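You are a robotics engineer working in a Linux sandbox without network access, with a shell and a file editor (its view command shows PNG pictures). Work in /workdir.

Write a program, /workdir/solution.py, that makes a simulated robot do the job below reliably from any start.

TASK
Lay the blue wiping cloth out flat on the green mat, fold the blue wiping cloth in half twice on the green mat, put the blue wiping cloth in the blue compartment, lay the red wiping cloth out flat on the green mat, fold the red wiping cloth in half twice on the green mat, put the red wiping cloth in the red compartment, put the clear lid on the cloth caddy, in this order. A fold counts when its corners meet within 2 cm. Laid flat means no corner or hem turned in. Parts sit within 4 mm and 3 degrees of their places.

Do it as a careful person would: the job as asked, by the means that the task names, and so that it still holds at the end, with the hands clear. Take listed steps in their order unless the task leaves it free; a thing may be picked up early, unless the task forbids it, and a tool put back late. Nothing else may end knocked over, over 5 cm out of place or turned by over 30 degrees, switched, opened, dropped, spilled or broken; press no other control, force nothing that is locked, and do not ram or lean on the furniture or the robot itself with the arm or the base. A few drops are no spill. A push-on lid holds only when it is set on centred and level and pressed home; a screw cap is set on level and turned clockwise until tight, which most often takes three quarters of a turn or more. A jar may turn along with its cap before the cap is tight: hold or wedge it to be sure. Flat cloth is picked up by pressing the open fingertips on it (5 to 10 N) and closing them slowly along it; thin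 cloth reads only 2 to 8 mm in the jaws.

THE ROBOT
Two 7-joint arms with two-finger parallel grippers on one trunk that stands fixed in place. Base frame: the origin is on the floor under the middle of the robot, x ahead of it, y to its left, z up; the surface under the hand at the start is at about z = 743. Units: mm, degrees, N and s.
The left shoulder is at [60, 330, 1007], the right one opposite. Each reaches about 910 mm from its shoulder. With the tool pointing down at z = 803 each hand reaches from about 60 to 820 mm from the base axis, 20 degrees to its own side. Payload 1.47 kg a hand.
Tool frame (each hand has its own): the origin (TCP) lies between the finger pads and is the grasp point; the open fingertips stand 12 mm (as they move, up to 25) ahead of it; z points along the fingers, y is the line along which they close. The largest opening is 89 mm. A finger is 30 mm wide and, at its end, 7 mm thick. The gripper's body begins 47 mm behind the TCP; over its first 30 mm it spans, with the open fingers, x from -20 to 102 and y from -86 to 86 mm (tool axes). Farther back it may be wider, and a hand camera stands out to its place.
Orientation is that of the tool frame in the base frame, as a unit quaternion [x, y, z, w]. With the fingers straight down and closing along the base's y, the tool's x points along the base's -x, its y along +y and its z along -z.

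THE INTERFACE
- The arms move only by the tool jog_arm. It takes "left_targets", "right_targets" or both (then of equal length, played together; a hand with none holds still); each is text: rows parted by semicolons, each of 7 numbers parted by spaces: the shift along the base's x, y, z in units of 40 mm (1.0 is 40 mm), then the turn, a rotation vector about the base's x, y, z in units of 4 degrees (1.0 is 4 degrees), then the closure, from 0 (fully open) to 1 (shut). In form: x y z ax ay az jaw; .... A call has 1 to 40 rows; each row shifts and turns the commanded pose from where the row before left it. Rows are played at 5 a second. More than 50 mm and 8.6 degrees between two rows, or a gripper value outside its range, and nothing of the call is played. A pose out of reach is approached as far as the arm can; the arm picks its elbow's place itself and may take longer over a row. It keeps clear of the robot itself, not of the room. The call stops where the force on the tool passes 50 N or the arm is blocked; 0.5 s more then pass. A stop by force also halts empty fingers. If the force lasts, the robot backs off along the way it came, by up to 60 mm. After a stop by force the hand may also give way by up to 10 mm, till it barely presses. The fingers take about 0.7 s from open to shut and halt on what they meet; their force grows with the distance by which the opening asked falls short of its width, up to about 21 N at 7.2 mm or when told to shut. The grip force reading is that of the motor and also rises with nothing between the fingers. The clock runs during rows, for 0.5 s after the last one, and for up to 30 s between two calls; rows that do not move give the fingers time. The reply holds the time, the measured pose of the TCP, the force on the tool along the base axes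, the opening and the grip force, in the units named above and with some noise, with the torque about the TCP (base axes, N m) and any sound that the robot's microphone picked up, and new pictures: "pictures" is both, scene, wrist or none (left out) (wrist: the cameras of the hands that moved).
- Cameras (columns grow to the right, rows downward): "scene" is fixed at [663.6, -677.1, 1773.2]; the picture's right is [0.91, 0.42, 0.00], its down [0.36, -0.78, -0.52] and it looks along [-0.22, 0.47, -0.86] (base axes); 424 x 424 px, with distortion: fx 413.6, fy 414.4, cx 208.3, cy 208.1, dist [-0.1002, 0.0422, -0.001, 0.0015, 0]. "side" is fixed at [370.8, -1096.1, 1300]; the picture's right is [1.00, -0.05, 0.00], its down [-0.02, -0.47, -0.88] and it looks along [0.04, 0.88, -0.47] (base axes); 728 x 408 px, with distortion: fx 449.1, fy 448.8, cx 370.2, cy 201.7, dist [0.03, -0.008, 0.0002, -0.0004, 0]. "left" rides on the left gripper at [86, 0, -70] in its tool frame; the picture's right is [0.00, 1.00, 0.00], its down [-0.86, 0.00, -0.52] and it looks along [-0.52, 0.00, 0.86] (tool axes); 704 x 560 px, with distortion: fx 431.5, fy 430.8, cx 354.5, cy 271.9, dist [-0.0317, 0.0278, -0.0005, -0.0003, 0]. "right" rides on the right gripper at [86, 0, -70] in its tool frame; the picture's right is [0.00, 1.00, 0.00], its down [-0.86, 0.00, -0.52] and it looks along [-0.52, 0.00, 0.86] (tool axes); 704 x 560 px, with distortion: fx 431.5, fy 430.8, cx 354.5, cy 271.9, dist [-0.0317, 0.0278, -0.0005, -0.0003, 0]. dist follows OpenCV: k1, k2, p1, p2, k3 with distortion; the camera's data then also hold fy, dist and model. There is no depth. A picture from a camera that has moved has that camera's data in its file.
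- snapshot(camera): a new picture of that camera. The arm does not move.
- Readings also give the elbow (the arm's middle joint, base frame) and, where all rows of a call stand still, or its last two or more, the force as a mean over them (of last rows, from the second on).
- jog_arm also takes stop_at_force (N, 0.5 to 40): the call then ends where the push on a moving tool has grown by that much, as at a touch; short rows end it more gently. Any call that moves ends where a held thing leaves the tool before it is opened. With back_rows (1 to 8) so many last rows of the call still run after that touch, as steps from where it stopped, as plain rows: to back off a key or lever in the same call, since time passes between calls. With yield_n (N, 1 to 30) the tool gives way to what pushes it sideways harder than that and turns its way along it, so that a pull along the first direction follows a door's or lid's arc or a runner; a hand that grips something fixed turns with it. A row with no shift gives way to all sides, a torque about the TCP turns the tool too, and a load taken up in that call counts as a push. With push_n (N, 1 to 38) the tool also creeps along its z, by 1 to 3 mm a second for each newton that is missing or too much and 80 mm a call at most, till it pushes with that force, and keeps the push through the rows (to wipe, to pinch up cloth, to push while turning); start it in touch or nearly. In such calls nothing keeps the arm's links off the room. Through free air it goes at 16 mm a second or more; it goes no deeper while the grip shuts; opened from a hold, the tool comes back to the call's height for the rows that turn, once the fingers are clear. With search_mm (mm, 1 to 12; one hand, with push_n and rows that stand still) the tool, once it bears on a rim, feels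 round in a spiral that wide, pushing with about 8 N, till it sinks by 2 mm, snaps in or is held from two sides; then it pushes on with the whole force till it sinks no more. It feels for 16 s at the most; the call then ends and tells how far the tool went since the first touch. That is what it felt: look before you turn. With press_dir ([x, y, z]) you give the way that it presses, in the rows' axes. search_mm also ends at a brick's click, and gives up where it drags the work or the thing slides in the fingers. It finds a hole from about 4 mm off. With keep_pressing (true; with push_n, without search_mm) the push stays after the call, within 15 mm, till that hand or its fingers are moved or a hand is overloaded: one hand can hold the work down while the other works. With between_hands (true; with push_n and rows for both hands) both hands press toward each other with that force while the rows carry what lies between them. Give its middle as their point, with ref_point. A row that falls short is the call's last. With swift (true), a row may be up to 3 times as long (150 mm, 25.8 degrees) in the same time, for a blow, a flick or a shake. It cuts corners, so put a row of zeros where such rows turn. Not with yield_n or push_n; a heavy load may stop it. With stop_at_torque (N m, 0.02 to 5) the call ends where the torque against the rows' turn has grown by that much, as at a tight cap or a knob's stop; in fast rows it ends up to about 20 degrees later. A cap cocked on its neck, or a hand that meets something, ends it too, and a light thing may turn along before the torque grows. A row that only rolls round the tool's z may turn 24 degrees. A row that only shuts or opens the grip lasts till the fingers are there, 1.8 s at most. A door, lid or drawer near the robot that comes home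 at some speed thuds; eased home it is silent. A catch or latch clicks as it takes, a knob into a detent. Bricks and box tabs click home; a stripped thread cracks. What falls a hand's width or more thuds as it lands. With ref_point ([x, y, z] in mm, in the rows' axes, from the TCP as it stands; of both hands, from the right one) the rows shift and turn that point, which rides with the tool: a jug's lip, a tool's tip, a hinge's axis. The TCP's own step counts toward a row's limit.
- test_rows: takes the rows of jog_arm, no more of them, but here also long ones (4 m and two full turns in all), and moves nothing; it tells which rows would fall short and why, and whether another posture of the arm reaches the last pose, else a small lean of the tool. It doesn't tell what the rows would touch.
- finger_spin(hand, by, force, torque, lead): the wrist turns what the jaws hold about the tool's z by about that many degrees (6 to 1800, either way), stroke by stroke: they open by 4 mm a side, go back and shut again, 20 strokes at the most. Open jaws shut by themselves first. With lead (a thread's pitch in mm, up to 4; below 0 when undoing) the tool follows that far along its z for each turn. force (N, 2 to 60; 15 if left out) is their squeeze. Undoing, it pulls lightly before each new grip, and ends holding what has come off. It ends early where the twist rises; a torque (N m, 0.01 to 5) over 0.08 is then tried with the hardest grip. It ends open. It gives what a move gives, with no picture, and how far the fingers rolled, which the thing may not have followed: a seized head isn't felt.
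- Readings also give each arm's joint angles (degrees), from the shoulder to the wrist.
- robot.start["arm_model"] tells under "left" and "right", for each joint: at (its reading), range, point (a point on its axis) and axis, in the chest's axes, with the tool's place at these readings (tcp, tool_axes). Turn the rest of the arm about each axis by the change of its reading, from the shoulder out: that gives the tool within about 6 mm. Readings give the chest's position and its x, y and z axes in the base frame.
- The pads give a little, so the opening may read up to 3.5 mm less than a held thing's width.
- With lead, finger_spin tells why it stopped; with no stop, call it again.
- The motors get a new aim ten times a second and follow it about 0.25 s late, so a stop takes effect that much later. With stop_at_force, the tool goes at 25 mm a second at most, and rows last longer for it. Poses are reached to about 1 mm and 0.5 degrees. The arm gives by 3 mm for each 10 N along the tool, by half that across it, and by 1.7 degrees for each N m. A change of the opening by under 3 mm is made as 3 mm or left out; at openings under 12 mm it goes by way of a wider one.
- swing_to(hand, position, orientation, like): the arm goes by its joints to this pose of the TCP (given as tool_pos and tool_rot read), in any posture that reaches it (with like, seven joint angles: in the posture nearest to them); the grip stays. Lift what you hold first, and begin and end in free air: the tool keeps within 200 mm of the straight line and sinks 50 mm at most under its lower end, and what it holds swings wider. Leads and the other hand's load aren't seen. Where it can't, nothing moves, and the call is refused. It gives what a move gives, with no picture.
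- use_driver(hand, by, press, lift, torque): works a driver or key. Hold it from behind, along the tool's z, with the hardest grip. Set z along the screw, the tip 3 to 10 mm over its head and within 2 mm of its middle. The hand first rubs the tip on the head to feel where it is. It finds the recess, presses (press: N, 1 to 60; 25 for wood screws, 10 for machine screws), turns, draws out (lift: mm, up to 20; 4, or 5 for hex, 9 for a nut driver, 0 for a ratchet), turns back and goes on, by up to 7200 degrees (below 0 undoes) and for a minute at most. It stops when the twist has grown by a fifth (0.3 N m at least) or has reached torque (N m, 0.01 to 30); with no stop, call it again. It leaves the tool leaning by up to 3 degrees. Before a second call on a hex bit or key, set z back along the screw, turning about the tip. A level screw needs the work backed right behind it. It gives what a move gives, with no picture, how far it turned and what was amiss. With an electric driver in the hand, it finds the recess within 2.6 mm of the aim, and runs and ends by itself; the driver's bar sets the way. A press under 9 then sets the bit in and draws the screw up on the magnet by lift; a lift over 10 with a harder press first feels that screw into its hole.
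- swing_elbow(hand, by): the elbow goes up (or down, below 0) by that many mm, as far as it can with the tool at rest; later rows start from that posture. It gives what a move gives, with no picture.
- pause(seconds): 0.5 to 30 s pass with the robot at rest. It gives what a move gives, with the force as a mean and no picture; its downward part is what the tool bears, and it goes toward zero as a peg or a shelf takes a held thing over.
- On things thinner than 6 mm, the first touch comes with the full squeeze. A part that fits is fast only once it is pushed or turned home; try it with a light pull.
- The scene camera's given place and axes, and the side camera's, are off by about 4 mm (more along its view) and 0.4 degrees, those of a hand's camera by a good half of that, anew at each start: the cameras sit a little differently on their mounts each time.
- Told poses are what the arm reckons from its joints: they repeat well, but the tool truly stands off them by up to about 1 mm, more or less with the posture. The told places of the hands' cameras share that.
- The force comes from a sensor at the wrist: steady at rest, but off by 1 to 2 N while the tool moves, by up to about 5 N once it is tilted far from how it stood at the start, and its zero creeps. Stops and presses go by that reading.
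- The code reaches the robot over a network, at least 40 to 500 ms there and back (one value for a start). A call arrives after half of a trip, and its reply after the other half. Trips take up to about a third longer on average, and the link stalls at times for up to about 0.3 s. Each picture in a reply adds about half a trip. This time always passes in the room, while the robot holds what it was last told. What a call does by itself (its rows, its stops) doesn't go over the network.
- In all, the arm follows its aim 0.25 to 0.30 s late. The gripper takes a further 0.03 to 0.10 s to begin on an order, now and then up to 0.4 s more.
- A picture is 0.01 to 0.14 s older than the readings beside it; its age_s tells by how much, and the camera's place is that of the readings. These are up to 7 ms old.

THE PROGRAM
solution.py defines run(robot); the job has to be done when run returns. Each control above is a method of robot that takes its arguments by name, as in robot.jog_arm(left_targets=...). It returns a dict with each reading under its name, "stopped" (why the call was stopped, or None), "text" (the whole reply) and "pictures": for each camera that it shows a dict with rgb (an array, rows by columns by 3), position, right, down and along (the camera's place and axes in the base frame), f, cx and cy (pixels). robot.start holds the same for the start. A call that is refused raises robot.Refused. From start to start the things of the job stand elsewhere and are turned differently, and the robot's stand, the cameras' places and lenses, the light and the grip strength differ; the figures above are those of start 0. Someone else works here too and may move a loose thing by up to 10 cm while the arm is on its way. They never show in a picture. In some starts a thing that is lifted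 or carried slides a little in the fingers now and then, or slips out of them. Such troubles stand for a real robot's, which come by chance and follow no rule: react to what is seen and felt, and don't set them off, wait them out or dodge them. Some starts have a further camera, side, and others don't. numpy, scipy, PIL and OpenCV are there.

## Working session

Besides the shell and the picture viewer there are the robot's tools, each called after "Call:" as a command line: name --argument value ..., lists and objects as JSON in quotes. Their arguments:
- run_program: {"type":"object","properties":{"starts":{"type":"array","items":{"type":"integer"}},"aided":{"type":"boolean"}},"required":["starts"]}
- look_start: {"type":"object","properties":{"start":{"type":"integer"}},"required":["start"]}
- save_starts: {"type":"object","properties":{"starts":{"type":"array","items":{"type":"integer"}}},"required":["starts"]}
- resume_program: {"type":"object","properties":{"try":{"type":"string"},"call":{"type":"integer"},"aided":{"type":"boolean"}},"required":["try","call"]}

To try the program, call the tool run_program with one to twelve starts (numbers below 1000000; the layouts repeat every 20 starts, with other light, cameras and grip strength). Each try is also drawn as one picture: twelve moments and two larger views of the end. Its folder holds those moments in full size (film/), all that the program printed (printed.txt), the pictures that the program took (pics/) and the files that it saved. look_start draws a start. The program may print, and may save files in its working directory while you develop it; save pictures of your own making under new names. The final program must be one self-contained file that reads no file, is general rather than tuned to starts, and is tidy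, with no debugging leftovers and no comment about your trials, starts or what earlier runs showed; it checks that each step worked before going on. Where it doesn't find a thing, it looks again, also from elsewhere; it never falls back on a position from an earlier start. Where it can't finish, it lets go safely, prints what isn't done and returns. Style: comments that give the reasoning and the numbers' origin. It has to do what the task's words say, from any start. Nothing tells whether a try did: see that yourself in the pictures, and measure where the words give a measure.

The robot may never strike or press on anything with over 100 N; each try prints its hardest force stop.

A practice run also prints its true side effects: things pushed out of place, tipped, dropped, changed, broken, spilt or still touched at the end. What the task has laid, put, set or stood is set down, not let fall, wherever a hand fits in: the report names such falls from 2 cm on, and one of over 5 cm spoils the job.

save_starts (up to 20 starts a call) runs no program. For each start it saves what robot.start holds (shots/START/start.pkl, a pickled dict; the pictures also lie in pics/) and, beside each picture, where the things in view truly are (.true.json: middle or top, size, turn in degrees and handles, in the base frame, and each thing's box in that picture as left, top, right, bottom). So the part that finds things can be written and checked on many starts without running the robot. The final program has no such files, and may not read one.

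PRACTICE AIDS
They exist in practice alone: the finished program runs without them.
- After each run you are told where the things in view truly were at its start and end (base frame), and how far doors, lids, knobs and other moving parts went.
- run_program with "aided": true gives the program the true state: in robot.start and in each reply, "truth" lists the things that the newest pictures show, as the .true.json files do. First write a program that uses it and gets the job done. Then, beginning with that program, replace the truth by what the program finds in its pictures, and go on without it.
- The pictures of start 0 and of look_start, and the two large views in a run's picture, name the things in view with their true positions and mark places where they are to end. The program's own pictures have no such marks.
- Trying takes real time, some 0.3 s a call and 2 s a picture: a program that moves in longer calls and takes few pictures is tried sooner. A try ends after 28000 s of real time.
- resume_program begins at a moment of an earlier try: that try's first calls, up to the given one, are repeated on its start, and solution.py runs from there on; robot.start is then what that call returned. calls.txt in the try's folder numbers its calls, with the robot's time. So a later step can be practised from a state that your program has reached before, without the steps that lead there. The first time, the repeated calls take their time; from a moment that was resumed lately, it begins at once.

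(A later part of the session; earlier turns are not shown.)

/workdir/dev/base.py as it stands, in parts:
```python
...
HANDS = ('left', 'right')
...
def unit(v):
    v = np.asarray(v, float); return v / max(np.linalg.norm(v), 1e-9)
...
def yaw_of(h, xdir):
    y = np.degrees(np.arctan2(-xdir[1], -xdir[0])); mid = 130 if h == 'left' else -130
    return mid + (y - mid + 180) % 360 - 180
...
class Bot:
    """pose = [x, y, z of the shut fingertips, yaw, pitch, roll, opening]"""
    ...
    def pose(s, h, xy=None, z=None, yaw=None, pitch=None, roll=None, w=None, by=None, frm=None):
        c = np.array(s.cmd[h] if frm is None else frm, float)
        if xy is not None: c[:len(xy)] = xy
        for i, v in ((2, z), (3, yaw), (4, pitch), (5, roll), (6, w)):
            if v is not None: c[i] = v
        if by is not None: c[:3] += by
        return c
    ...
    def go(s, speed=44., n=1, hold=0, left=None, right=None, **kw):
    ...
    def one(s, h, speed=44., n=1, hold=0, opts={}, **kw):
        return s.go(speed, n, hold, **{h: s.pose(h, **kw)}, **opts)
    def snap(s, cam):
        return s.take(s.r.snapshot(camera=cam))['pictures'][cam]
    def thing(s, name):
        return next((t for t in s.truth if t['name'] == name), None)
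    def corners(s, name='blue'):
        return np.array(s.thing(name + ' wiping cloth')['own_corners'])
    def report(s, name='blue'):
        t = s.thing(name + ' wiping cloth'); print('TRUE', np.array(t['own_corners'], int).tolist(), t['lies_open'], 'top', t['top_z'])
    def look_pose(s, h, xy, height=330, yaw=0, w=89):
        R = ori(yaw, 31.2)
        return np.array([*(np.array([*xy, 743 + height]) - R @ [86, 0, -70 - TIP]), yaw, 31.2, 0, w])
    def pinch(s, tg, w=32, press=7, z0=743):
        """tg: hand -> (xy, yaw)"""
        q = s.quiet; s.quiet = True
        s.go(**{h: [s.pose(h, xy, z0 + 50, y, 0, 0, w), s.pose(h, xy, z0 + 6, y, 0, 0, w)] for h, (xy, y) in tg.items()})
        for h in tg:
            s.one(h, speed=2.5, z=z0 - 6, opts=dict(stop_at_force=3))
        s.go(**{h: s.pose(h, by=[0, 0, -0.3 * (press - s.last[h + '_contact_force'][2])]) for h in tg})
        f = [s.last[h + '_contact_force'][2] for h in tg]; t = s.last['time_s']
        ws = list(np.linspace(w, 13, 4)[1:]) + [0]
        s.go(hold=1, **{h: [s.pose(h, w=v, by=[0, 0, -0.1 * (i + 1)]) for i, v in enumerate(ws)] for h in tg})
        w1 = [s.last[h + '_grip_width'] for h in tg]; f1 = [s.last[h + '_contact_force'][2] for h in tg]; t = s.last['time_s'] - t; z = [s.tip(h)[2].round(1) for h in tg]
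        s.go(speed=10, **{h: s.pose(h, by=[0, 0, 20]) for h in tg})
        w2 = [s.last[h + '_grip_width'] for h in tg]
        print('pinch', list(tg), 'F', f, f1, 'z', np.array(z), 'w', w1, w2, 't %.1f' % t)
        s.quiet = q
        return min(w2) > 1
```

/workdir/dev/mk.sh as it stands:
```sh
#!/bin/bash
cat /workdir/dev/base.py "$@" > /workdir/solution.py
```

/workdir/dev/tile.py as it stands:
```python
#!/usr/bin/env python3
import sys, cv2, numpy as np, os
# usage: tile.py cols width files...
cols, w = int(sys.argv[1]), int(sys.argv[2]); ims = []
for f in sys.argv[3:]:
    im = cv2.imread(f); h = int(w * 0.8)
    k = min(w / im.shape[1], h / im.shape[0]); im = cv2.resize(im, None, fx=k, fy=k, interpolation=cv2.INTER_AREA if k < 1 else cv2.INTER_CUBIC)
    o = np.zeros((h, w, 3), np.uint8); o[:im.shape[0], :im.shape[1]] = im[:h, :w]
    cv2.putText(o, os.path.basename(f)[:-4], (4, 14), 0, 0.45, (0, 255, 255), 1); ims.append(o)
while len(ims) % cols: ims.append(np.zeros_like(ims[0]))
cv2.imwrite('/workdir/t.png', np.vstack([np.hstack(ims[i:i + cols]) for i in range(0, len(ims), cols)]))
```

Call:
run_program --starts '[0]' --aided true

```text
start 0: the program ran to its end; ended at 48 s after 22 calls; force stops 0; side effects: none; picture: runs/004_start0/film.png
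truly, at the start (base frame, mm): blue wiping cloth middle [359.0, 297.0, 758.0], its own corners [[318.0, 390.0, 741.0], [330.0, 300.0, 741.0], [330.0, 194.0, 744.0], [427.0, 345.0, 742.0]], 29% lying open; green mat top [439.0, 45.0, 743.0], turned -90.0 degrees; blue compartment top [343.0, -260.0, 744.0], turned -90.0 degrees; red wiping cloth middle [624.0, 358.0, 760.0], its own corners [[542.0, 401.0, 756.0], [606.0, 356.0, 743.0], [594.0, 309.0, 741.0], [680.0, 435.0, 741.0]], 25% lying open; red compartment top [524.0, -260.0, 744.0], turned -90.0 degrees; clear lid middle [522.0, -513.0, 758.0], turned -87.0 degrees; cloth caddy middle [434.0, -260.0, 765.0], turned -90.0 degrees
truly, at the end (base frame, mm): blue wiping cloth middle [389.0, 32.0, 745.0], its own corners [[505.0, 186.0, 744.0], [529.0, -85.0, 748.0], [312.0, -101.0, 756.0], [314.0, 142.0, 748.0]], 85% lying open; green mat top [439.0, 45.0, 743.0], turned -90.0 degrees; blue compartment top [343.0, -260.0, 744.0], turned -90.0 degrees; red wiping cloth middle [624.0, 358.0, 760.0], its own corners [[542.0, 401.0, 756.0], [606.0, 356.0, 743.0], [594.0, 309.0, 741.0], [680.0, 435.0, 741.0]], 25% lying open; red compartment top [524.0, -260.0, 744.0], turned -90.0 degrees; clear lid middle [522.0, -513.0, 758.0], turned -87.0 degrees; cloth caddy middle [434.0, -260.0, 765.0], turned -90.0 degrees
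pinch ['left'] F [5.8] [8.3] z [743.5] w [7.6] [2.1] t 2.0
TRUE [[318, 384, 741], [333, 307, 741], [417, 181, 744], [419, 398, 800]] 0.35 top 839.0
pinch ['right'] F [3.4] [4.4] z [744.2] w [4.8] [1.6] t 7.0
TRUE [[563, 178, 877], [541, -60, 864], [567, -79, 1090], [557, 151, 1074]] 0.12 top 1107.0
 112  36.0 l [ 556.2  152.7 1099.7] y89 F[-0.8, -4.8, -0.2] w2.1 r [ 557.2  -70.  1103.1] y-90 F[-0.2, 5.1, 0.0] w1.6 stopped in row 3 (right hand): the force on the tool changed 
TRUE [[534, 170, 878], [537, -66, 863], [567, -80, 1090], [554, 149, 1074]] 0.11 top 1108.0
 116  36.9 l [ 557.8  151.8 1100.2] y89 F[-0.5, -3.2, 0.0] w2.1 r [ 558.8  -68.6 1101.5] y-90 F[-0.2, 3.4, 0.0] w1.6  
TRUE [[508, 188, 744], [528, -84, 747], [312, -81, 744], [311, 146, 744]] 0.83 top 759.0
TRUE [[505, 186, 744], [529, -85, 748], [312, -101, 756], [314, 142, 748]] 0.85 top 760.0
```

```bash
cd /workdir/runs/004_start0; ls pics | grep png | tr '\n' ' '; cat calls.txt | tr '\n' ';' | sed 's/jog_arm//g'; cd pics; ../../../dev/tile.py 3 500 $(ls 0*_left.png | sed -n 2,4p) 0[1-9]*_side.png $(ls 0*_scene.png | sed -n 3p) $(ls 0*_right.png | tail -1)
```

```text
000_left.png 000_right.png 000_scene.png 000_side.png 009_left.png 019_left.png 019_right.png 019_scene.png 021_side.png 023_left.png 023_right.png 023_scene.png 026_left.png 026_right.png 026_scene.png 1 4.5 s ;2 8.6 s ;3 9.8 s ;4 10.5 s ;5 12.5 s ;6 14.0 s ;7 15.2 s ;8 17.3 s ;9 19.2 s ;10 20.8 s ;11 21.6 s ;12 28.6 s ;13 30.1 s ;14 31.2 s ;15 34.7 s ;16 36.0 s ;17 36.0 s snapshot;18 36.9 s ;19 41.6 s ;20 44.0 s ;21 45.2 s ;22 48.4 s ;
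```

View /workdir/t.png

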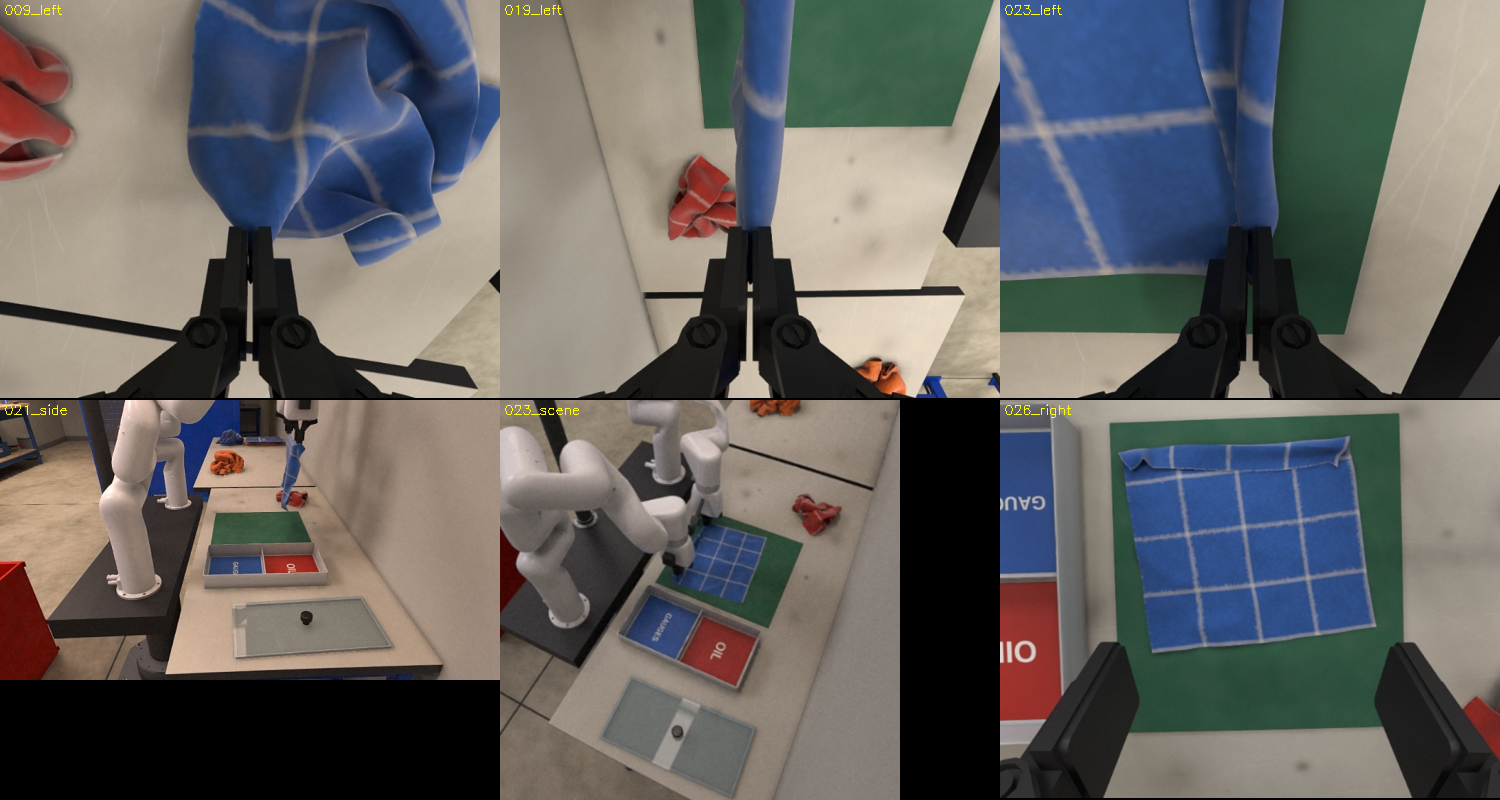

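```bash
cd /workdir/dev && cat >> base.py <<'EOF'

def hold_pair(b, a, c, into, inset_e=18, inset_f=23, **kw):
    """a: left corner, c: right corner"""
    e = unit(c[:2] - a[:2]); f = np.array([-e[1], e[0]]); f *= np.sign(f @ into)
    return b.pinch({'left': (a[:2] + inset_e * e + inset_f * f, yaw_of('left', e)), 'right': (c[:2] - inset_e * e + inset_f * f, yaw_of('right', -e))}, **kw)
def both(b, x, y, z, half, roll=0, w=None):
    return dict(left=b.pose('left', (x, y + half), z, 90, 0, roll, w), right=b.pose('right', (x, y - half), z, -90, 0, -roll, w))
def path(b, pts, y, half, **kw):
    P = [both(b, p[0], y, p[1], half, *p[2:]) for p in pts]
    return b.go(**{h: [p[h] for p in P] for h in HANDS}, **kw)
def let_go(b, hs=HANDS, w=35):
    b.go(**{h: [b.pose(h, w=w, by=[0, 0, 1]), b.pose(h, w=w, by=[0, 0, 2]), b.pose(h, w=w, by=[0, 0, 10]), b.pose(h, w=w, by=[0, 0, 90])] for h in hs})
def view(b, xy=(450, 45)):
    b.go(left=b.pose('left', (400, 330), 950), right=b.look_pose('right', xy, 380, -90))
    b.snap('right'); b.report()
EOF
cat > e3.py <<'EOF'

def run(robot):
    b = Bot(robot); b.quiet = True
    K = b.corners()
    b.go(**both(b, 500, 45, 900, 130))
    if not hold_pair(b, K[0], K[1], np.array([-1, 0])): return
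    half = np.linalg.norm((b.cmd['left'] - b.cmd['right'])[:2]) / 2 - 1
    path(b, [(420, 900), (310, 1040)], 45, half, hold=3, pictures='both')
    path(b, [(300, 1000), (340, 940), (440, 830), (520, 770), (550, 747)], 45, half, speed=25, pictures='both'); b.report()
    let_go(b); view(b)
EOF
./mk.sh e3.py
```

```text
(no output)
```

Call:
resume_program --try "runs/004_start0" --call 22 --aided true

```text
start 0: the program ran to its end; ended at 82 s after 12 calls; force stops 0; side effects: none; picture: runs/005_start0/film.png
truly, at the start (base frame, mm): blue wiping cloth middle [359.0, 297.0, 758.0], its own corners [[318.0, 390.0, 741.0], [330.0, 300.0, 741.0], [330.0, 194.0, 744.0], [427.0, 345.0, 742.0]], 29% lying open; green mat top [439.0, 45.0, 743.0], turned -90.0 degrees; blue compartment top [343.0, -260.0, 744.0], turned -90.0 degrees; red wiping cloth middle [624.0, 358.0, 760.0], its own corners [[542.0, 401.0, 756.0], [606.0, 356.0, 743.0], [594.0, 309.0, 741.0], [680.0, 435.0, 741.0]], 25% lying open; red compartment top [524.0, -260.0, 744.0], turned -90.0 degrees; clear lid middle [522.0, -513.0, 758.0], turned -87.0 degrees; cloth caddy middle [434.0, -260.0, 765.0], turned -90.0 degrees
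truly, at the end (base frame, mm): blue wiping cloth middle [446.0, 40.0, 745.0], its own corners [[541.0, 180.0, 744.0], [567.0, -78.0, 744.0], [314.0, -96.0, 749.0], [318.0, 170.0, 744.0]], 89% lying open; green mat top [439.0, 45.0, 743.0], turned -90.0 degrees; blue compartment top [343.0, -260.0, 744.0], turned -90.0 degrees; red wiping cloth middle [624.0, 358.0, 760.0], its own corners [[542.0, 401.0, 756.0], [606.0, 356.0, 743.0], [594.0, 309.0, 741.0], [680.0, 435.0, 741.0]], 25% lying open; red compartment top [524.0, -260.0, 744.0], turned -90.0 degrees; clear lid middle [522.0, -513.0, 758.0], turned -87.0 degrees; cloth caddy middle [434.0, -260.0, 765.0], turned -90.0 degrees
pinch ['left', 'right'] F [3.7, 3.6] [4.1, 5.1] z [744.9 744.5] w [2.8, 3.2] [2.8, 2.8] t 11.6
TRUE [[551, 166, 744], [562, -81, 744], [314, -96, 749], [318, 170, 744]] 0.88 top 759.0
TRUE [[541, 180, 744], [567, -78, 744], [314, -96, 749], [318, 170, 744]] 0.89 top 762.0
```

```bash
cd /workdir/runs/005_start0; cat calls.txt | tr '\n' ';' | sed 's/jog_arm//g'; cd pics; ../../../dev/tile.py 3 450 $(ls 0*_left.png | tail -2) $(ls 0*_right.png | tail -1)
```

```text
1 4.5 s ;2 8.6 s ;3 9.8 s ;4 10.5 s ;5 12.5 s ;6 14.0 s ;7 15.2 s ;8 17.3 s ;9 19.2 s ;10 20.8 s ;11 21.6 s ;12 28.6 s ;13 30.1 s ;14 31.2 s ;15 34.7 s ;16 36.0 s ;17 36.0 s snapshot;18 36.9 s ;19 41.6 s ;20 44.0 s ;21 45.2 s ;22 48.4 s ;23 51.5 s ;24 53.6 s ;25 55.1 s ;26 56.5 s ;27 57.3 s ;28 68.9 s ;29 69.8 s ;30 72.8 s ;31 77.1 s ;32 78.9 s ;33 81.5 s ;34 81.5 s snapshot;
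```

View /workdir/t.png

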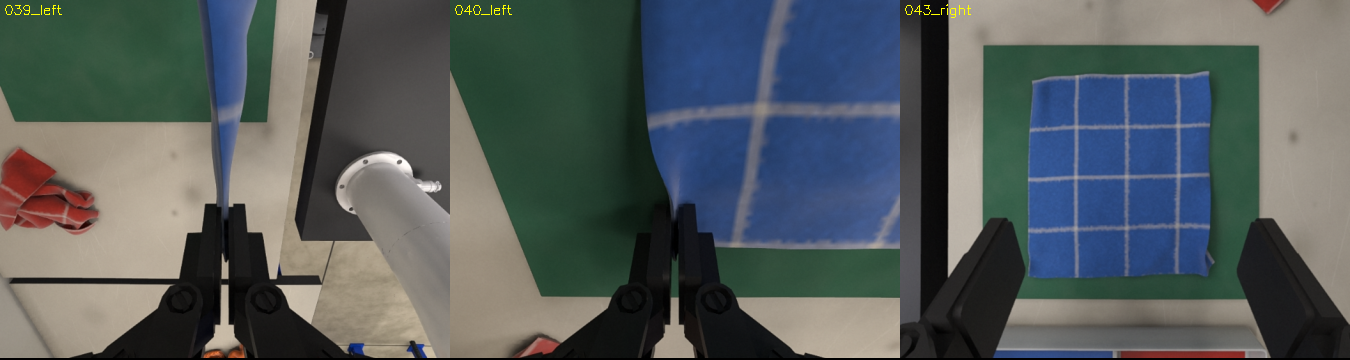

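```bash
cd /workdir/dev && python3 - <<'EOF'
s=open('base.py').read()
s=s.replace("def pinch(s, tg, w=32, press=7, z0=743):","def pinch(s, tg, w=32, press=8, z0=743, steps=4):")
s=s.replace("ws = list(np.linspace(w, 13, 4)[1:]) + [0]","ws = list(np.linspace(w, 13, steps)[1:]) + [0]")
s=s.replace("s.pose(h, w=v, by=[0, 0, -0.1 * (i + 1)]) for i, v in enumerate(ws)] for h in tg})","s.pose(h, w=v, yaw=s.cmd[h][3] + 0.6 * ((i + 1) % 2)) for i, v in enumerate(ws + [0, 0])] for h in tg})").replace("s.go(hold=1, **{h: [s.pose(h, w=v","s.go(**{h: [s.pose(h, w=v")
s=s.replace("by=[0, 0, -0.3 * (press","by=[0, 0, -0.38 * (press")
s+='''
def edge_corners(b, s, name='blue'):
    K = b.corners(name); i = np.argsort(-s * K[:, 0])[:2]; a, c = K[i][np.argsort(-K[i, 1])]
    return a, c
def sides(b, name='blue'):
    K = b.corners(name); t = b.thing(name + ' wiping cloth')
    print('   sides', np.linalg.norm(K - np.roll(K, 1, 0), axis=1).round(), 'z', K[:, 2], 'open', t['lies_open'], 'top', t['top_z'])
def view(b, xy=(450, 45)):
    b.go(left=b.pose('left', (400, 330), 950), right=b.look_pose('right', xy, 380, -90))
    b.snap('right')
'''
open('base.py','w').write(s)
EOF
cat > e4.py <<'EOF'

def relay(b, s, tw, ie, i_f, w, steps, back, rel):
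    a, c = edge_corners(b, s)
    e = unit(c[:2] - a[:2]); f = np.array([-e[1], e[0]]); f *= np.sign(-s * f[0])
    b.go(**both(b, a[0], 45, 880, 130))
    if not b.pinch({'left': (a[:2] + ie * e + i_f * f, yaw_of('left', e) + s * tw), 'right': (c[:2] - ie * e + i_f * f, yaw_of('right', -e) - s * tw)}, w=w, steps=steps):
        let_go(b); return
    half = np.linalg.norm((b.cmd['left'] - b.cmd['right'])[:2]) / 2 - 1
    def P(u, z): return dict(left=b.pose('left', (440 + s * u, 45 + half), z, 90 + s * tw), right=b.pose('right', (440 + s * u, 45 - half), z, -90 - s * tw))
    def run_(pts, **kw): b.go(**{h: [P(*p)[h] for p in pts] for h in HANDS}, **kw)
    run_([(-20, 900), (-140, 1020)], hold=2)
    run_([(-130, 990), (-90, 930), (10, 830), (105, 780), (125, 773)], speed=28)
    run_([(125 - back, 752), (125 - back, 744.5 - rel)], speed=8, pictures='wrist')
    if rel: b.go(n=3, **{h: b.pose(h, w=45, yaw=b.cmd[h][3] + 2) for h in HANDS})
    let_go(b, w=45); view(b); sides(b)

def run(robot):
    b = Bot(robot); b.quiet = True
    relay(b, -1, 0, 18, 23, 32, 4, 14, 1.5)
    relay(b, 1, 0, 17, 17, 24, 1, 14, 0)
    relay(b, -1, 45, 21, 21, 30, 4, 10, 1.5)
    relay(b, 1, 90, 21, 13, 30, 4, 0, 1.5)
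EOF
./mk.sh e4.py
```

```text
(no output)
```

Call:
resume_program --try "runs/005_start0" --call 34 --aided true

```text
start 0: the program ran to its end; ended at 145 s after 38 calls; force stops 0; side effects: none; picture: runs/006_start0/film.png
truly, at the start (base frame, mm): blue wiping cloth middle [359.0, 297.0, 758.0], its own corners [[318.0, 390.0, 741.0], [330.0, 300.0, 741.0], [330.0, 194.0, 744.0], [427.0, 345.0, 742.0]], 29% lying open; green mat top [439.0, 45.0, 743.0], turned -90.0 degrees; blue compartment top [343.0, -260.0, 744.0], turned -90.0 degrees; red wiping cloth middle [624.0, 358.0, 760.0], its own corners [[542.0, 401.0, 756.0], [606.0, 356.0, 743.0], [594.0, 309.0, 741.0], [680.0, 435.0, 741.0]], 25% lying open; red compartment top [524.0, -260.0, 744.0], turned -90.0 degrees; clear lid middle [522.0, -513.0, 758.0], turned -87.0 degrees; cloth caddy middle [434.0, -260.0, 765.0], turned -90.0 degrees
truly, at the end (base frame, mm): blue wiping cloth middle [398.0, 45.0, 745.0], its own corners [[490.0, 170.0, 744.0], [526.0, -94.0, 747.0], [259.0, -80.0, 744.0], [284.0, 185.0, 744.0]], 90% lying open; green mat top [439.0, 45.0, 743.0], turned -90.0 degrees; blue compartment top [343.0, -260.0, 744.0], turned -90.0 degrees; red wiping cloth middle [624.0, 358.0, 760.0], its own corners [[542.0, 401.0, 756.0], [606.0, 356.0, 743.0], [594.0, 309.0, 741.0], [680.0, 435.0, 741.0]], 25% lying open; red compartment top [524.0, -260.0, 744.0], turned -90.0 degrees; clear lid middle [522.0, -513.0, 758.0], turned -87.0 degrees; cloth caddy middle [434.0, -260.0, 765.0], turned -90.0 degrees
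pinch ['left', 'right'] F [6.0, 7.8] [5.1, 7.3] z [744.7 744.7] w [3.7, 3.7] [2.8, 3.2] t 1.8
   sides [206. 268. 261. 270.] z [744. 744. 744. 744.] open 0.89 top 759.0
pinch ['left', 'right'] F [5.1, 5.0] [3.6, 4.0] z [745.2 743.9] w [0.0, 0.0] [0.0, 0.0] t 1.2
pinch ['left', 'right'] F [6.7, 7.6] [5.9, 6.2] z [744.6 744.4] w [2.8, 0.7] [2.8, 0.5] t 1.7
pinch ['left', 'right'] F [5.1, 5.7] [6.5, 3.5] z [746.6 744.2] w [2.3, 0.7] [2.3, 0.0] t 1.8
```

```bash
cd /workdir/runs/006_start0/pics; ../../../dev/tile.py 3 450 $(ls 0*_left.png | tail -1) $(ls 0*_right.png | tail -2)
```

```text
(no output)
```

View /workdir/t.png

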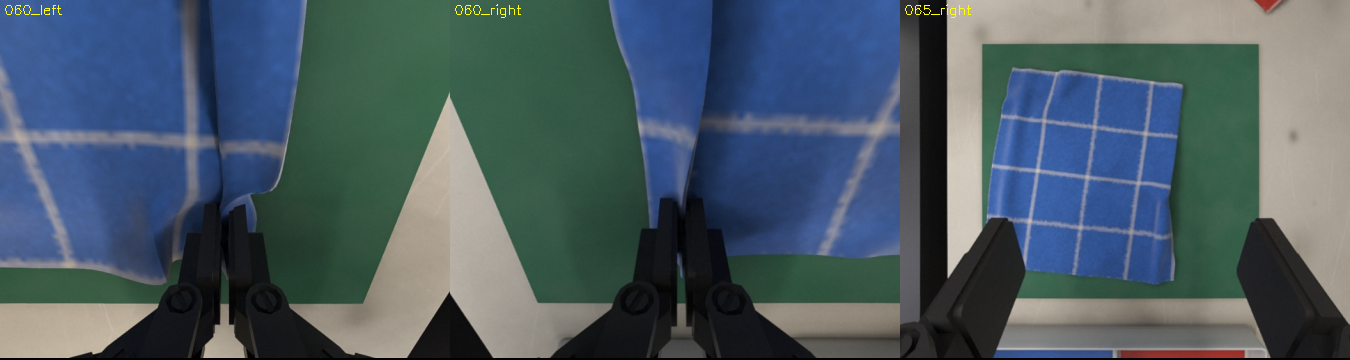

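```bash
cd /workdir/dev && cat >> base.py <<'EOF'
def drag(b, tg, press=3, z0=743):
    """tg: hand -> (xy, shift, yaw)"""
    b.go(**{h: [b.pose(h, xy, z0 + 30, y, 0, 0, 0), b.pose(h, xy, z0 + 6, y, 0, 0, 0)] for h, (xy, d, y) in tg.items()})
    b.go(n=2, hold=1, **{h: b.pose(h, z=z0 + 1.6 - 0.3 * press) for h in tg})
    print('drag F', [b.last[h + '_contact_force'][2] for h in tg])
    b.go(speed=8, **{h: [b.pose(h, by=[*d, 0]), b.pose(h, by=[*d, 8])] for h, (xy, d, y) in tg.items()})
    b.go(**{h: b.pose(h, by=[0, 0, 80]) for h in tg})
EOF
cat > e5.py <<'EOF'

def relay(b, s, ie=20, i_f=26, w=36, back=12):
    a, c = edge_corners(b, s)
    e = unit(c[:2] - a[:2]); f = np.array([-e[1], e[0]]); f *= np.sign(-s * f[0])
    b.go(**both(b, a[0], 45, 880, 130))
    if not b.pinch({'left': (a[:2] + ie * e + i_f * f, yaw_of('left', e)), 'right': (c[:2] - ie * e + i_f * f, yaw_of('right', -e))}, w=w):
        let_go(b); return
    half = np.linalg.norm((b.cmd['left'] - b.cmd['right'])[:2]) / 2 - 1
    def run_(pts, **kw): path(b, [(440 + s * u, z) for u, z in pts], 45, half, **kw)
    run_([(-20, 900), (-210, 1010)], hold=2)
    run_([(-190, 990), (-110, 950), (10, 845), (85, 790), (115, 775)], speed=28)
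    run_([(115 - back, 752), (115 - back, 745)], speed=8, pictures='wrist')
    let_go(b, w=40); sides(b)
    a, c = edge_corners(b, s)
    drag(b, {'left': (a[:2] + [-9 * s, -18], [20 * s, 4], 90), 'right': (c[:2] + [-9 * s, 18], [20 * s, -4], -90)})
    view(b); sides(b)

def run(robot):
    b = Bot(robot); b.quiet = True
    relay(b, -1)
    K = b.corners(); b.report()
    l = K[np.argsort(K[:, 1])[2:]].mean(0); r = K[np.argsort(K[:, 1])[:2]].mean(0); e = unit((r - l)[:2])
    b.go(**both(b, l[0], 45, 880, 130))
    if not b.pinch({'left': (l[:2] + 22 * e, yaw_of('left', e)), 'right': (r[:2] - 22 * e, yaw_of('right', -e))}, w=45): return
    half = np.linalg.norm((b.cmd['left'] - b.cmd['right'])[:2]) / 2 - 1
    path(b, [(l[0], 860), (350, 890)], 45, half, hold=2, speed=25, pictures='wrist')
    path(b, [(370, 865), (420, 835), (480, 780), (510, 755), (515, 748)], 45, half, speed=16, pictures='wrist')
    let_go(b, w=35); view(b); b.report()
EOF
./mk.sh e5.py; tail -1 ../runs/006_start0/calls.txt
```

```text
72 145.4 s jog_arm
```

Call:
resume_program --try "runs/005_start0" --call 34 --aided true

```text
start 0: the program ran to its end; ended at 130 s after 29 calls; force stops 0; side effects: none; picture: runs/007_start0/film.png
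truly, at the start (base frame, mm): blue wiping cloth middle [359.0, 297.0, 758.0], its own corners [[318.0, 390.0, 741.0], [330.0, 300.0, 741.0], [330.0, 194.0, 744.0], [427.0, 345.0, 742.0]], 29% lying open; green mat top [439.0, 45.0, 743.0], turned -90.0 degrees; blue compartment top [343.0, -260.0, 744.0], turned -90.0 degrees; red wiping cloth middle [624.0, 358.0, 760.0], its own corners [[542.0, 401.0, 756.0], [606.0, 356.0, 743.0], [594.0, 309.0, 741.0], [680.0, 435.0, 741.0]], 25% lying open; red compartment top [524.0, -260.0, 744.0], turned -90.0 degrees; clear lid middle [522.0, -513.0, 758.0], turned -87.0 degrees; cloth caddy middle [434.0, -260.0, 765.0], turned -90.0 degrees
truly, at the end (base frame, mm): blue wiping cloth middle [458.0, 45.0, 746.0], its own corners [[371.0, 171.0, 744.0], [400.0, -101.0, 744.0], [391.0, -80.0, 748.0], [423.0, 191.0, 744.0]], 53% lying open; green mat top [439.0, 45.0, 743.0], turned -90.0 degrees; blue compartment top [343.0, -260.0, 744.0], turned -90.0 degrees; red wiping cloth middle [624.0, 358.0, 760.0], its own corners [[542.0, 401.0, 756.0], [606.0, 356.0, 743.0], [594.0, 309.0, 741.0], [680.0, 435.0, 741.0]], 25% lying open; red compartment top [524.0, -260.0, 744.0], turned -90.0 degrees; clear lid middle [522.0, -513.0, 758.0], turned -87.0 degrees; cloth caddy middle [434.0, -260.0, 765.0], turned -90.0 degrees
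pinch ['left', 'right'] F [6.0, 8.2] [7.1, 6.9] z [744.9 744.8] w [3.2, 3.2] [2.8, 3.2] t 1.8
   sides [209. 269. 254. 267.] z [744. 744. 744. 744.] open 0.87 top 760.0
drag F [3.1, 1.2]
   sides [221. 269. 268. 275.] z [744. 744. 744. 744.] open 0.92 top 759.0
TRUE [[504, 188, 744], [546, -78, 744], [278, -87, 744], [283, 188, 744]] 0.92 top 759.0
pinch ['left', 'right'] F [5.9, 6.3] [10.1, 7.3] z [744.5 744.5] w [2.8, 3.9] [2.8, 2.8] t 1.8
TRUE [[371, 171, 744], [400, -101, 744], [391, -80, 748], [423, 191, 744]] 0.53 top 763.0
```

```bash
cd /workdir/runs/007_start0/pics; ../../../dev/tile.py 3 450 $(ls 0*_right.png | tail -5)
```

```text
(no output)
```

View /workdir/t.png

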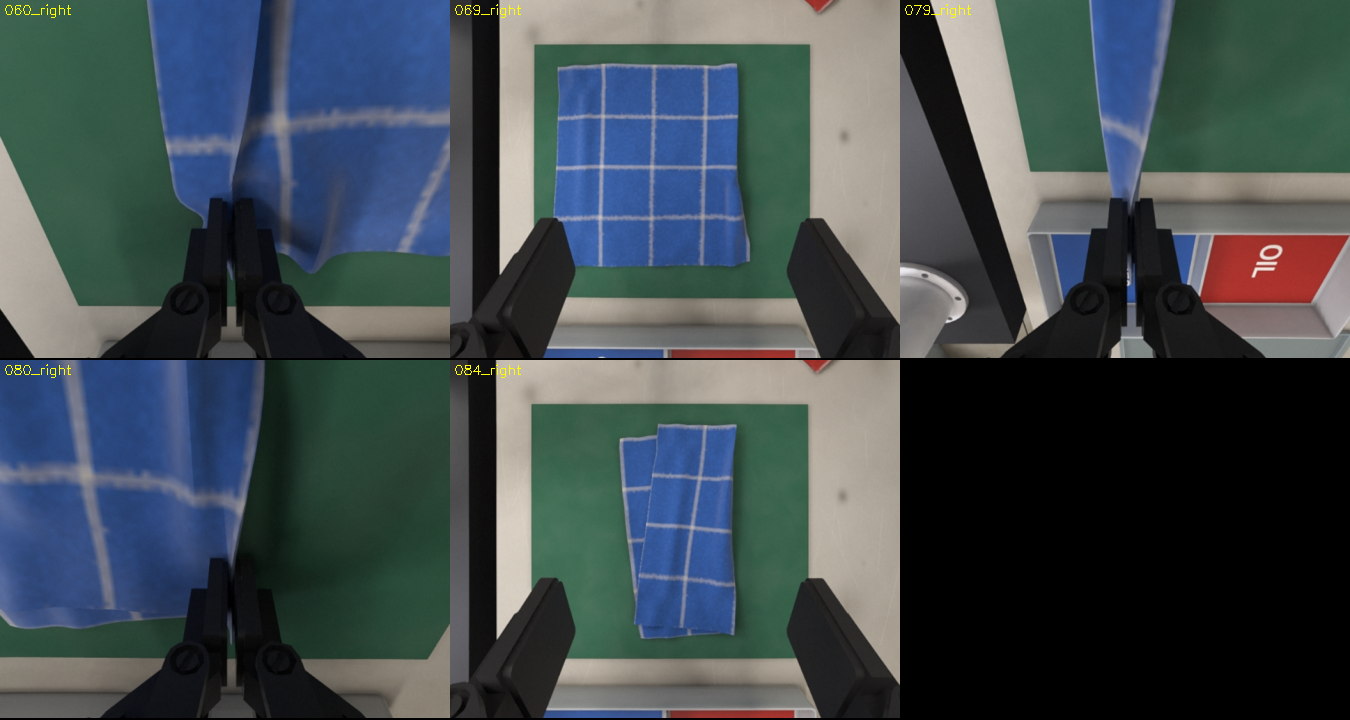

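```bash
cd /workdir/dev && cat > e6.py <<'EOF'

def run(robot):
    b = Bot(robot); b.quiet = True
    s = -1; ie=20; i_f=26
    a, c = edge_corners(b, s)
    e = unit(c[:2] - a[:2]); f = np.array([-e[1], e[0]]); f *= np.sign(-s * f[0])
    b.go(**both(b, a[0], 45, 880, 130))
    b.pinch({'left': (a[:2] + ie * e + i_f * f, yaw_of('left', e)), 'right': (c[:2] - ie * e + i_f * f, yaw_of('right', -e))}, w=36)
    half = np.linalg.norm((b.cmd['left'] - b.cmd['right'])[:2]) / 2 - 1
    def run_(pts, **kw):
        path(b, [(440 + s * u, z) for u, z in pts], 45, half, **kw); b.snap('side'); print(pts[-1], b.corners()[:2].astype(int).tolist())
    run_([(-20, 900), (-150, 1010)], hold=2)
    run_([(-150, 1010)], hold=10)
    run_([(-150, 1100)], hold=2)
    for k in range(2):
        b.r.jog_arm(left_targets='0 0 2 0 0 0 1;0 0 -2.5 0 0 0 1;0 0 0 0 0 0 1;0 0 0.5 0 0 0 1', right_targets='0 0 2 0 0 0 1;0 0 -2.5 0 0 0 1;0 0 0 0 0 0 1;0 0 0.5 0 0 0 1', swift=True)
    run_([(-150, 1010)], hold=3)
    run_([(-130, 980)], hold=0)
    run_([(-80, 950)], hold=0)
EOF
./mk.sh e6.py
```

```text
(no output)
```

Call:
resume_program --try "runs/005_start0" --call 34 --aided true

```text
start 0: the program ran to its end; ended at 107 s after 21 calls; force stops 0; side effects: wiper blue is still touched; picture: runs/008_start0/film.png
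truly, at the start (base frame, mm): blue wiping cloth middle [359.0, 297.0, 758.0], its own corners [[318.0, 390.0, 741.0], [330.0, 300.0, 741.0], [330.0, 194.0, 744.0], [427.0, 345.0, 742.0]], 29% lying open; green mat top [439.0, 45.0, 743.0], turned -90.0 degrees; blue compartment top [343.0, -260.0, 744.0], turned -90.0 degrees; red wiping cloth middle [624.0, 358.0, 760.0], its own corners [[542.0, 401.0, 756.0], [606.0, 356.0, 743.0], [594.0, 309.0, 741.0], [680.0, 435.0, 741.0]], 25% lying open; red compartment top [524.0, -260.0, 744.0], turned -90.0 degrees; clear lid middle [522.0, -513.0, 758.0], turned -87.0 degrees; cloth caddy middle [434.0, -260.0, 765.0], turned -90.0 degrees
truly, at the end (base frame, mm): blue wiping cloth middle [535.0, 48.0, 853.0], its own corners [[541.0, 184.0, 744.0], [554.0, -84.0, 744.0], [509.0, -89.0, 943.0], [510.0, 173.0, 939.0]], 24% lying open; green mat top [439.0, 45.0, 743.0], turned -90.0 degrees; blue compartment top [343.0, -260.0, 744.0], turned -90.0 degrees; red wiping cloth middle [624.0, 358.0, 760.0], its own corners [[542.0, 401.0, 756.0], [606.0, 356.0, 743.0], [594.0, 309.0, 741.0], [680.0, 435.0, 741.0]], 25% lying open; red compartment top [524.0, -260.0, 744.0], turned -90.0 degrees; clear lid middle [522.0, -513.0, 758.0], turned -87.0 degrees; cloth caddy middle [434.0, -260.0, 765.0], turned -90.0 degrees
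pinch ['left', 'right'] F [6.0, 8.2] [7.1, 6.9] z [744.9 744.8] w [3.2, 3.2] [2.8, 3.2] t 1.8
(-150, 1010) [[595, 180, 779], [584, -86, 790]]
(-150, 1010) [[599, 180, 779], [591, -86, 790]]
(-150, 1100) [[595, 180, 868], [590, -87, 880]]
(-150, 1010) [[584, 213, 853], [599, -52, 821]]
(-130, 980) [[573, 180, 748], [576, -86, 758]]
(-80, 950) [[541, 184, 744], [553, -84, 744]]
```

```bash
cd /workdir/runs/008_start0/pics; python3 -c "
import cv2,glob,numpy as np
fs=sorted(glob.glob('*_side.png'))[-6:]
cv2.imwrite('/workdir/t.png',np.hstack([cv2.resize(cv2.imread(f)[60:210,385:455],None,fx=3,fy=3,interpolation=cv2.INTER_CUBIC) for f in fs]))"
```

```text
(no output)
```

View /workdir/t.png

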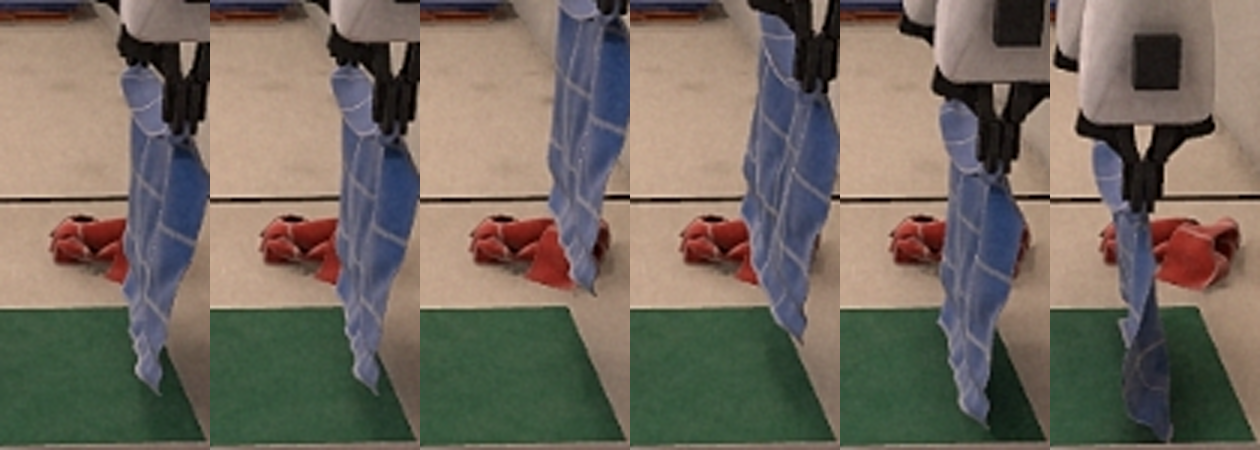

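```bash
cd /workdir/dev && sed -n 35,48p ../runs/008_start0/calls.txt | tr '\n' ';'; cat > e7.py <<'EOF'

def run(robot):
    b = Bot(robot); b.quiet = True
    s = -1; H = 743 + 228
    half = np.linalg.norm((b.cmd['left'] - b.cmd['right'])[:2]) / 2
    def run_(pts, **kw): path(b, [(440 + s * u, z) for u, z in pts], 45, half, **kw)
    run_([(-220, H + 12)], hold=3, speed=20)
    run_([(-90, H - 22), (-20, H - 70), (50, H - 140), (100, 780), (115, 773)], speed=24)
    run_([(103, 752), (103, 745)], speed=8)
    let_go(b, w=40); sides(b)
    a, c = edge_corners(b, s)
    drag(b, {'left': (a[:2] + [-9 * s, -18], [20 * s, 4], 90), 'right': (c[:2] + [-9 * s, 18], [20 * s, -4], -90)})
    view(b); sides(b)
    K = b.corners(); b.report()
    l = K[np.argsort(K[:, 1])[2:]].mean(0); r = K[np.argsort(K[:, 1])[:2]].mean(0); e = unit((r - l)[:2])
    b.go(**both(b, l[0], 45, 880, 130))
    if not b.pinch({'left': (l[:2] + 22 * e, yaw_of('left', e)), 'right': (r[:2] - 22 * e, yaw_of('right', -e))}, w=45): return
    half = np.linalg.norm((b.cmd['left'] - b.cmd['right'])[:2]) / 2 - 1
    path(b, [(l[0], 860), (320, 880)], 45, half, hold=3, speed=20); b.report()
    path(b, [(400, 850), (460, 810), (505, 760), (510, 748)], 45, half, speed=16)
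    let_go(b, w=35); view(b); b.report()
    K = b.corners(); c = np.array(b.thing('blue wiping cloth')['centre'])
    b.one('right', xy=c[:2], z=850, yaw=0, pitch=0)
    if not b.pinch({'right': (c[:2], 0)}, w=60, z0=745, press=9): return
    b.go(right=[b.pose('right', z=860), b.pose('right', (c[0], 150), 880)], speed=20, hold=3, pictures='wrist'); b.snap('side'); b.report()
    b.go(right=[b.pose('right', (c[0], y), z) for y, z in [(70, 845), (10, 805), (-30, 760), (-35, 752)]], speed=16)
    let_go(b, ['right'], w=40); view(b); b.report()
EOF
./mk.sh e7.py
```

```text
35 83.9 s jog_arm;36 85.5 s jog_arm;37 86.9 s jog_arm;38 88.3 s jog_arm;39 89.0 s jog_arm;40 90.8 s jog_arm;41 91.8 s jog_arm;42 95.4 s jog_arm;43 95.4 s snapshot;44 98.2 s jog_arm;45 98.3 s snapshot;46 99.9 s jog_arm;47 100.0 s snapshot;48 101.4 s jog_arm;
```

Call:
resume_program --try "runs/008_start0" --call 42 --aided true

```text
start 0: the program ran to its end; ended at 155 s after 34 calls; force stops 0; side effects: none; picture: runs/009_start0/film.png
truly, at the start (base frame, mm): blue wiping cloth middle [359.0, 297.0, 758.0], its own corners [[318.0, 390.0, 741.0], [330.0, 300.0, 741.0], [330.0, 194.0, 744.0], [427.0, 345.0, 742.0]], 29% lying open; green mat top [439.0, 45.0, 743.0], turned -90.0 degrees; blue compartment top [343.0, -260.0, 744.0], turned -90.0 degrees; red wiping cloth middle [624.0, 358.0, 760.0], its own corners [[542.0, 401.0, 756.0], [606.0, 356.0, 743.0], [594.0, 309.0, 741.0], [680.0, 435.0, 741.0]], 25% lying open; red compartment top [524.0, -260.0, 744.0], turned -90.0 degrees; clear lid middle [522.0, -513.0, 758.0], turned -87.0 degrees; cloth caddy middle [434.0, -260.0, 765.0], turned -90.0 degrees
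truly, at the end (base frame, mm): blue wiping cloth middle [447.0, 5.0, 749.0], its own corners [[377.0, 71.0, 744.0], [400.0, 70.0, 744.0], [373.0, 49.0, 746.0], [381.0, 75.0, 746.0]], 27% lying open; green mat top [439.0, 45.0, 743.0], turned -90.0 degrees; blue compartment top [343.0, -260.0, 744.0], turned -90.0 degrees; red wiping cloth middle [624.0, 358.0, 760.0], its own corners [[542.0, 401.0, 756.0], [606.0, 356.0, 743.0], [594.0, 309.0, 741.0], [680.0, 435.0, 741.0]], 25% lying open; red compartment top [524.0, -260.0, 744.0], turned -90.0 degrees; clear lid middle [522.0, -513.0, 758.0], turned -87.0 degrees; cloth caddy middle [434.0, -260.0, 765.0], turned -90.0 degrees
   sides [258. 273. 254. 269.] z [746. 746. 744. 744.] open 0.94 top 755.0
drag F [5.1, 1.8]
   sides [270. 270. 268. 274.] z [746. 747. 744. 744.] open 0.98 top 750.0
TRUE [[551, 188, 746], [545, -82, 747], [277, -87, 744], [281, 187, 744]] 0.98 top 750.0
pinch ['left', 'right'] F [7.1, 4.7] [9.9, 7.0] z [744.6 744.3] w [3.7, 3.7] [2.8, 2.8] t 1.8
TRUE [[324, 185, 760], [323, -86, 758], [308, -95, 756], [320, 180, 759]] 0.09 top 893.0
TRUE [[395, 186, 744], [395, -88, 744], [386, -95, 744], [386, 179, 745]] 0.51 top 758.0
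pinch ['right'] F [4.7] [10.4] z [744.5] w [3.9] [3.9] t 1.8
TRUE [[389, 145, 766], [399, 145, 768], [379, 127, 771], [390, 153, 770]] 0.09 top 905.0
TRUE [[377, 71, 744], [400, 70, 744], [373, 49, 746], [381, 75, 746]] 0.27 top 770.0
```

```bash
cd /workdir/runs/009_start0/pics; ../../../dev/tile.py 4 400 $(ls 0*_right.png | tail -4)
```

```text
(no output)
```

View /workdir/t.png

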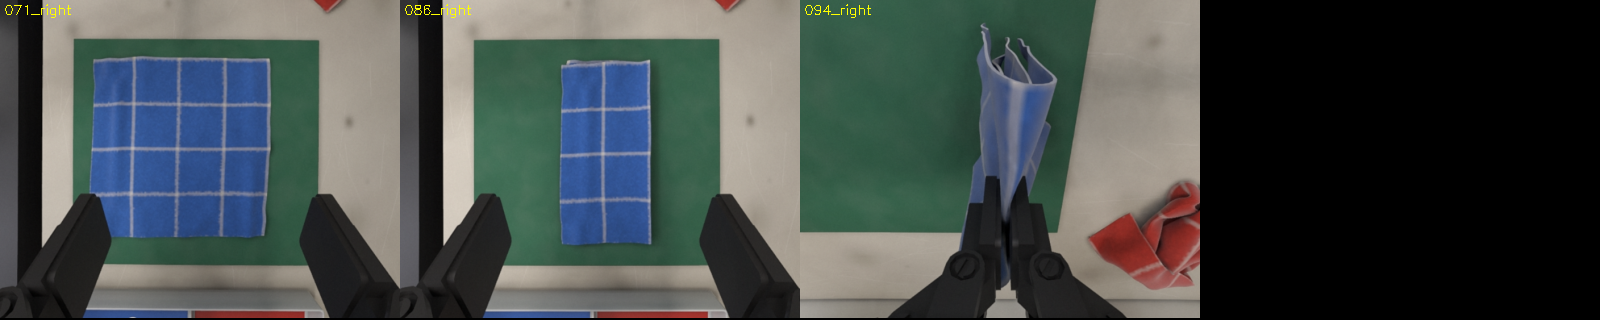

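```bash
cd /workdir/runs/009_start0/pics; cat ../calls.txt | tail -36 | tr '\n' ';' | sed 's/ s jog_arm//g'; python3 -c "
import cv2,glob,numpy as np
a=cv2.imread(sorted(glob.glob('*_right.png'))[-1])[190:420,250:480]; s=cv2.imread(sorted(glob.glob('*_side.png'))[-1])[90:205,330:445]
cv2.imwrite('/workdir/t.png',np.hstack([cv2.resize(a,(460,460),interpolation=cv2.INTER_CUBIC),cv2.resize(s,(460,460),interpolation=cv2.INTER_CUBIC)]))"
```

```text
41 91.8;42 95.4;43 97.3;44 101.7;45 103.5;46 105.0;47 106.4;48 107.5;49 108.9;50 109.9;51 111.7;52 111.7 s snapshot;53 113.2;54 114.7;55 116.1;56 117.6;57 118.4;58 120.2;59 121.2;60 124.4;61 128.4;62 130.0;63 132.6;64 132.7 s snapshot;65 135.7;66 136.8;67 138.7;68 139.5;69 141.3;70 142.2;71 145.6;72 145.7 s snapshot;73 149.5;74 151.1;75 154.8;76 154.9 s snapshot;
```

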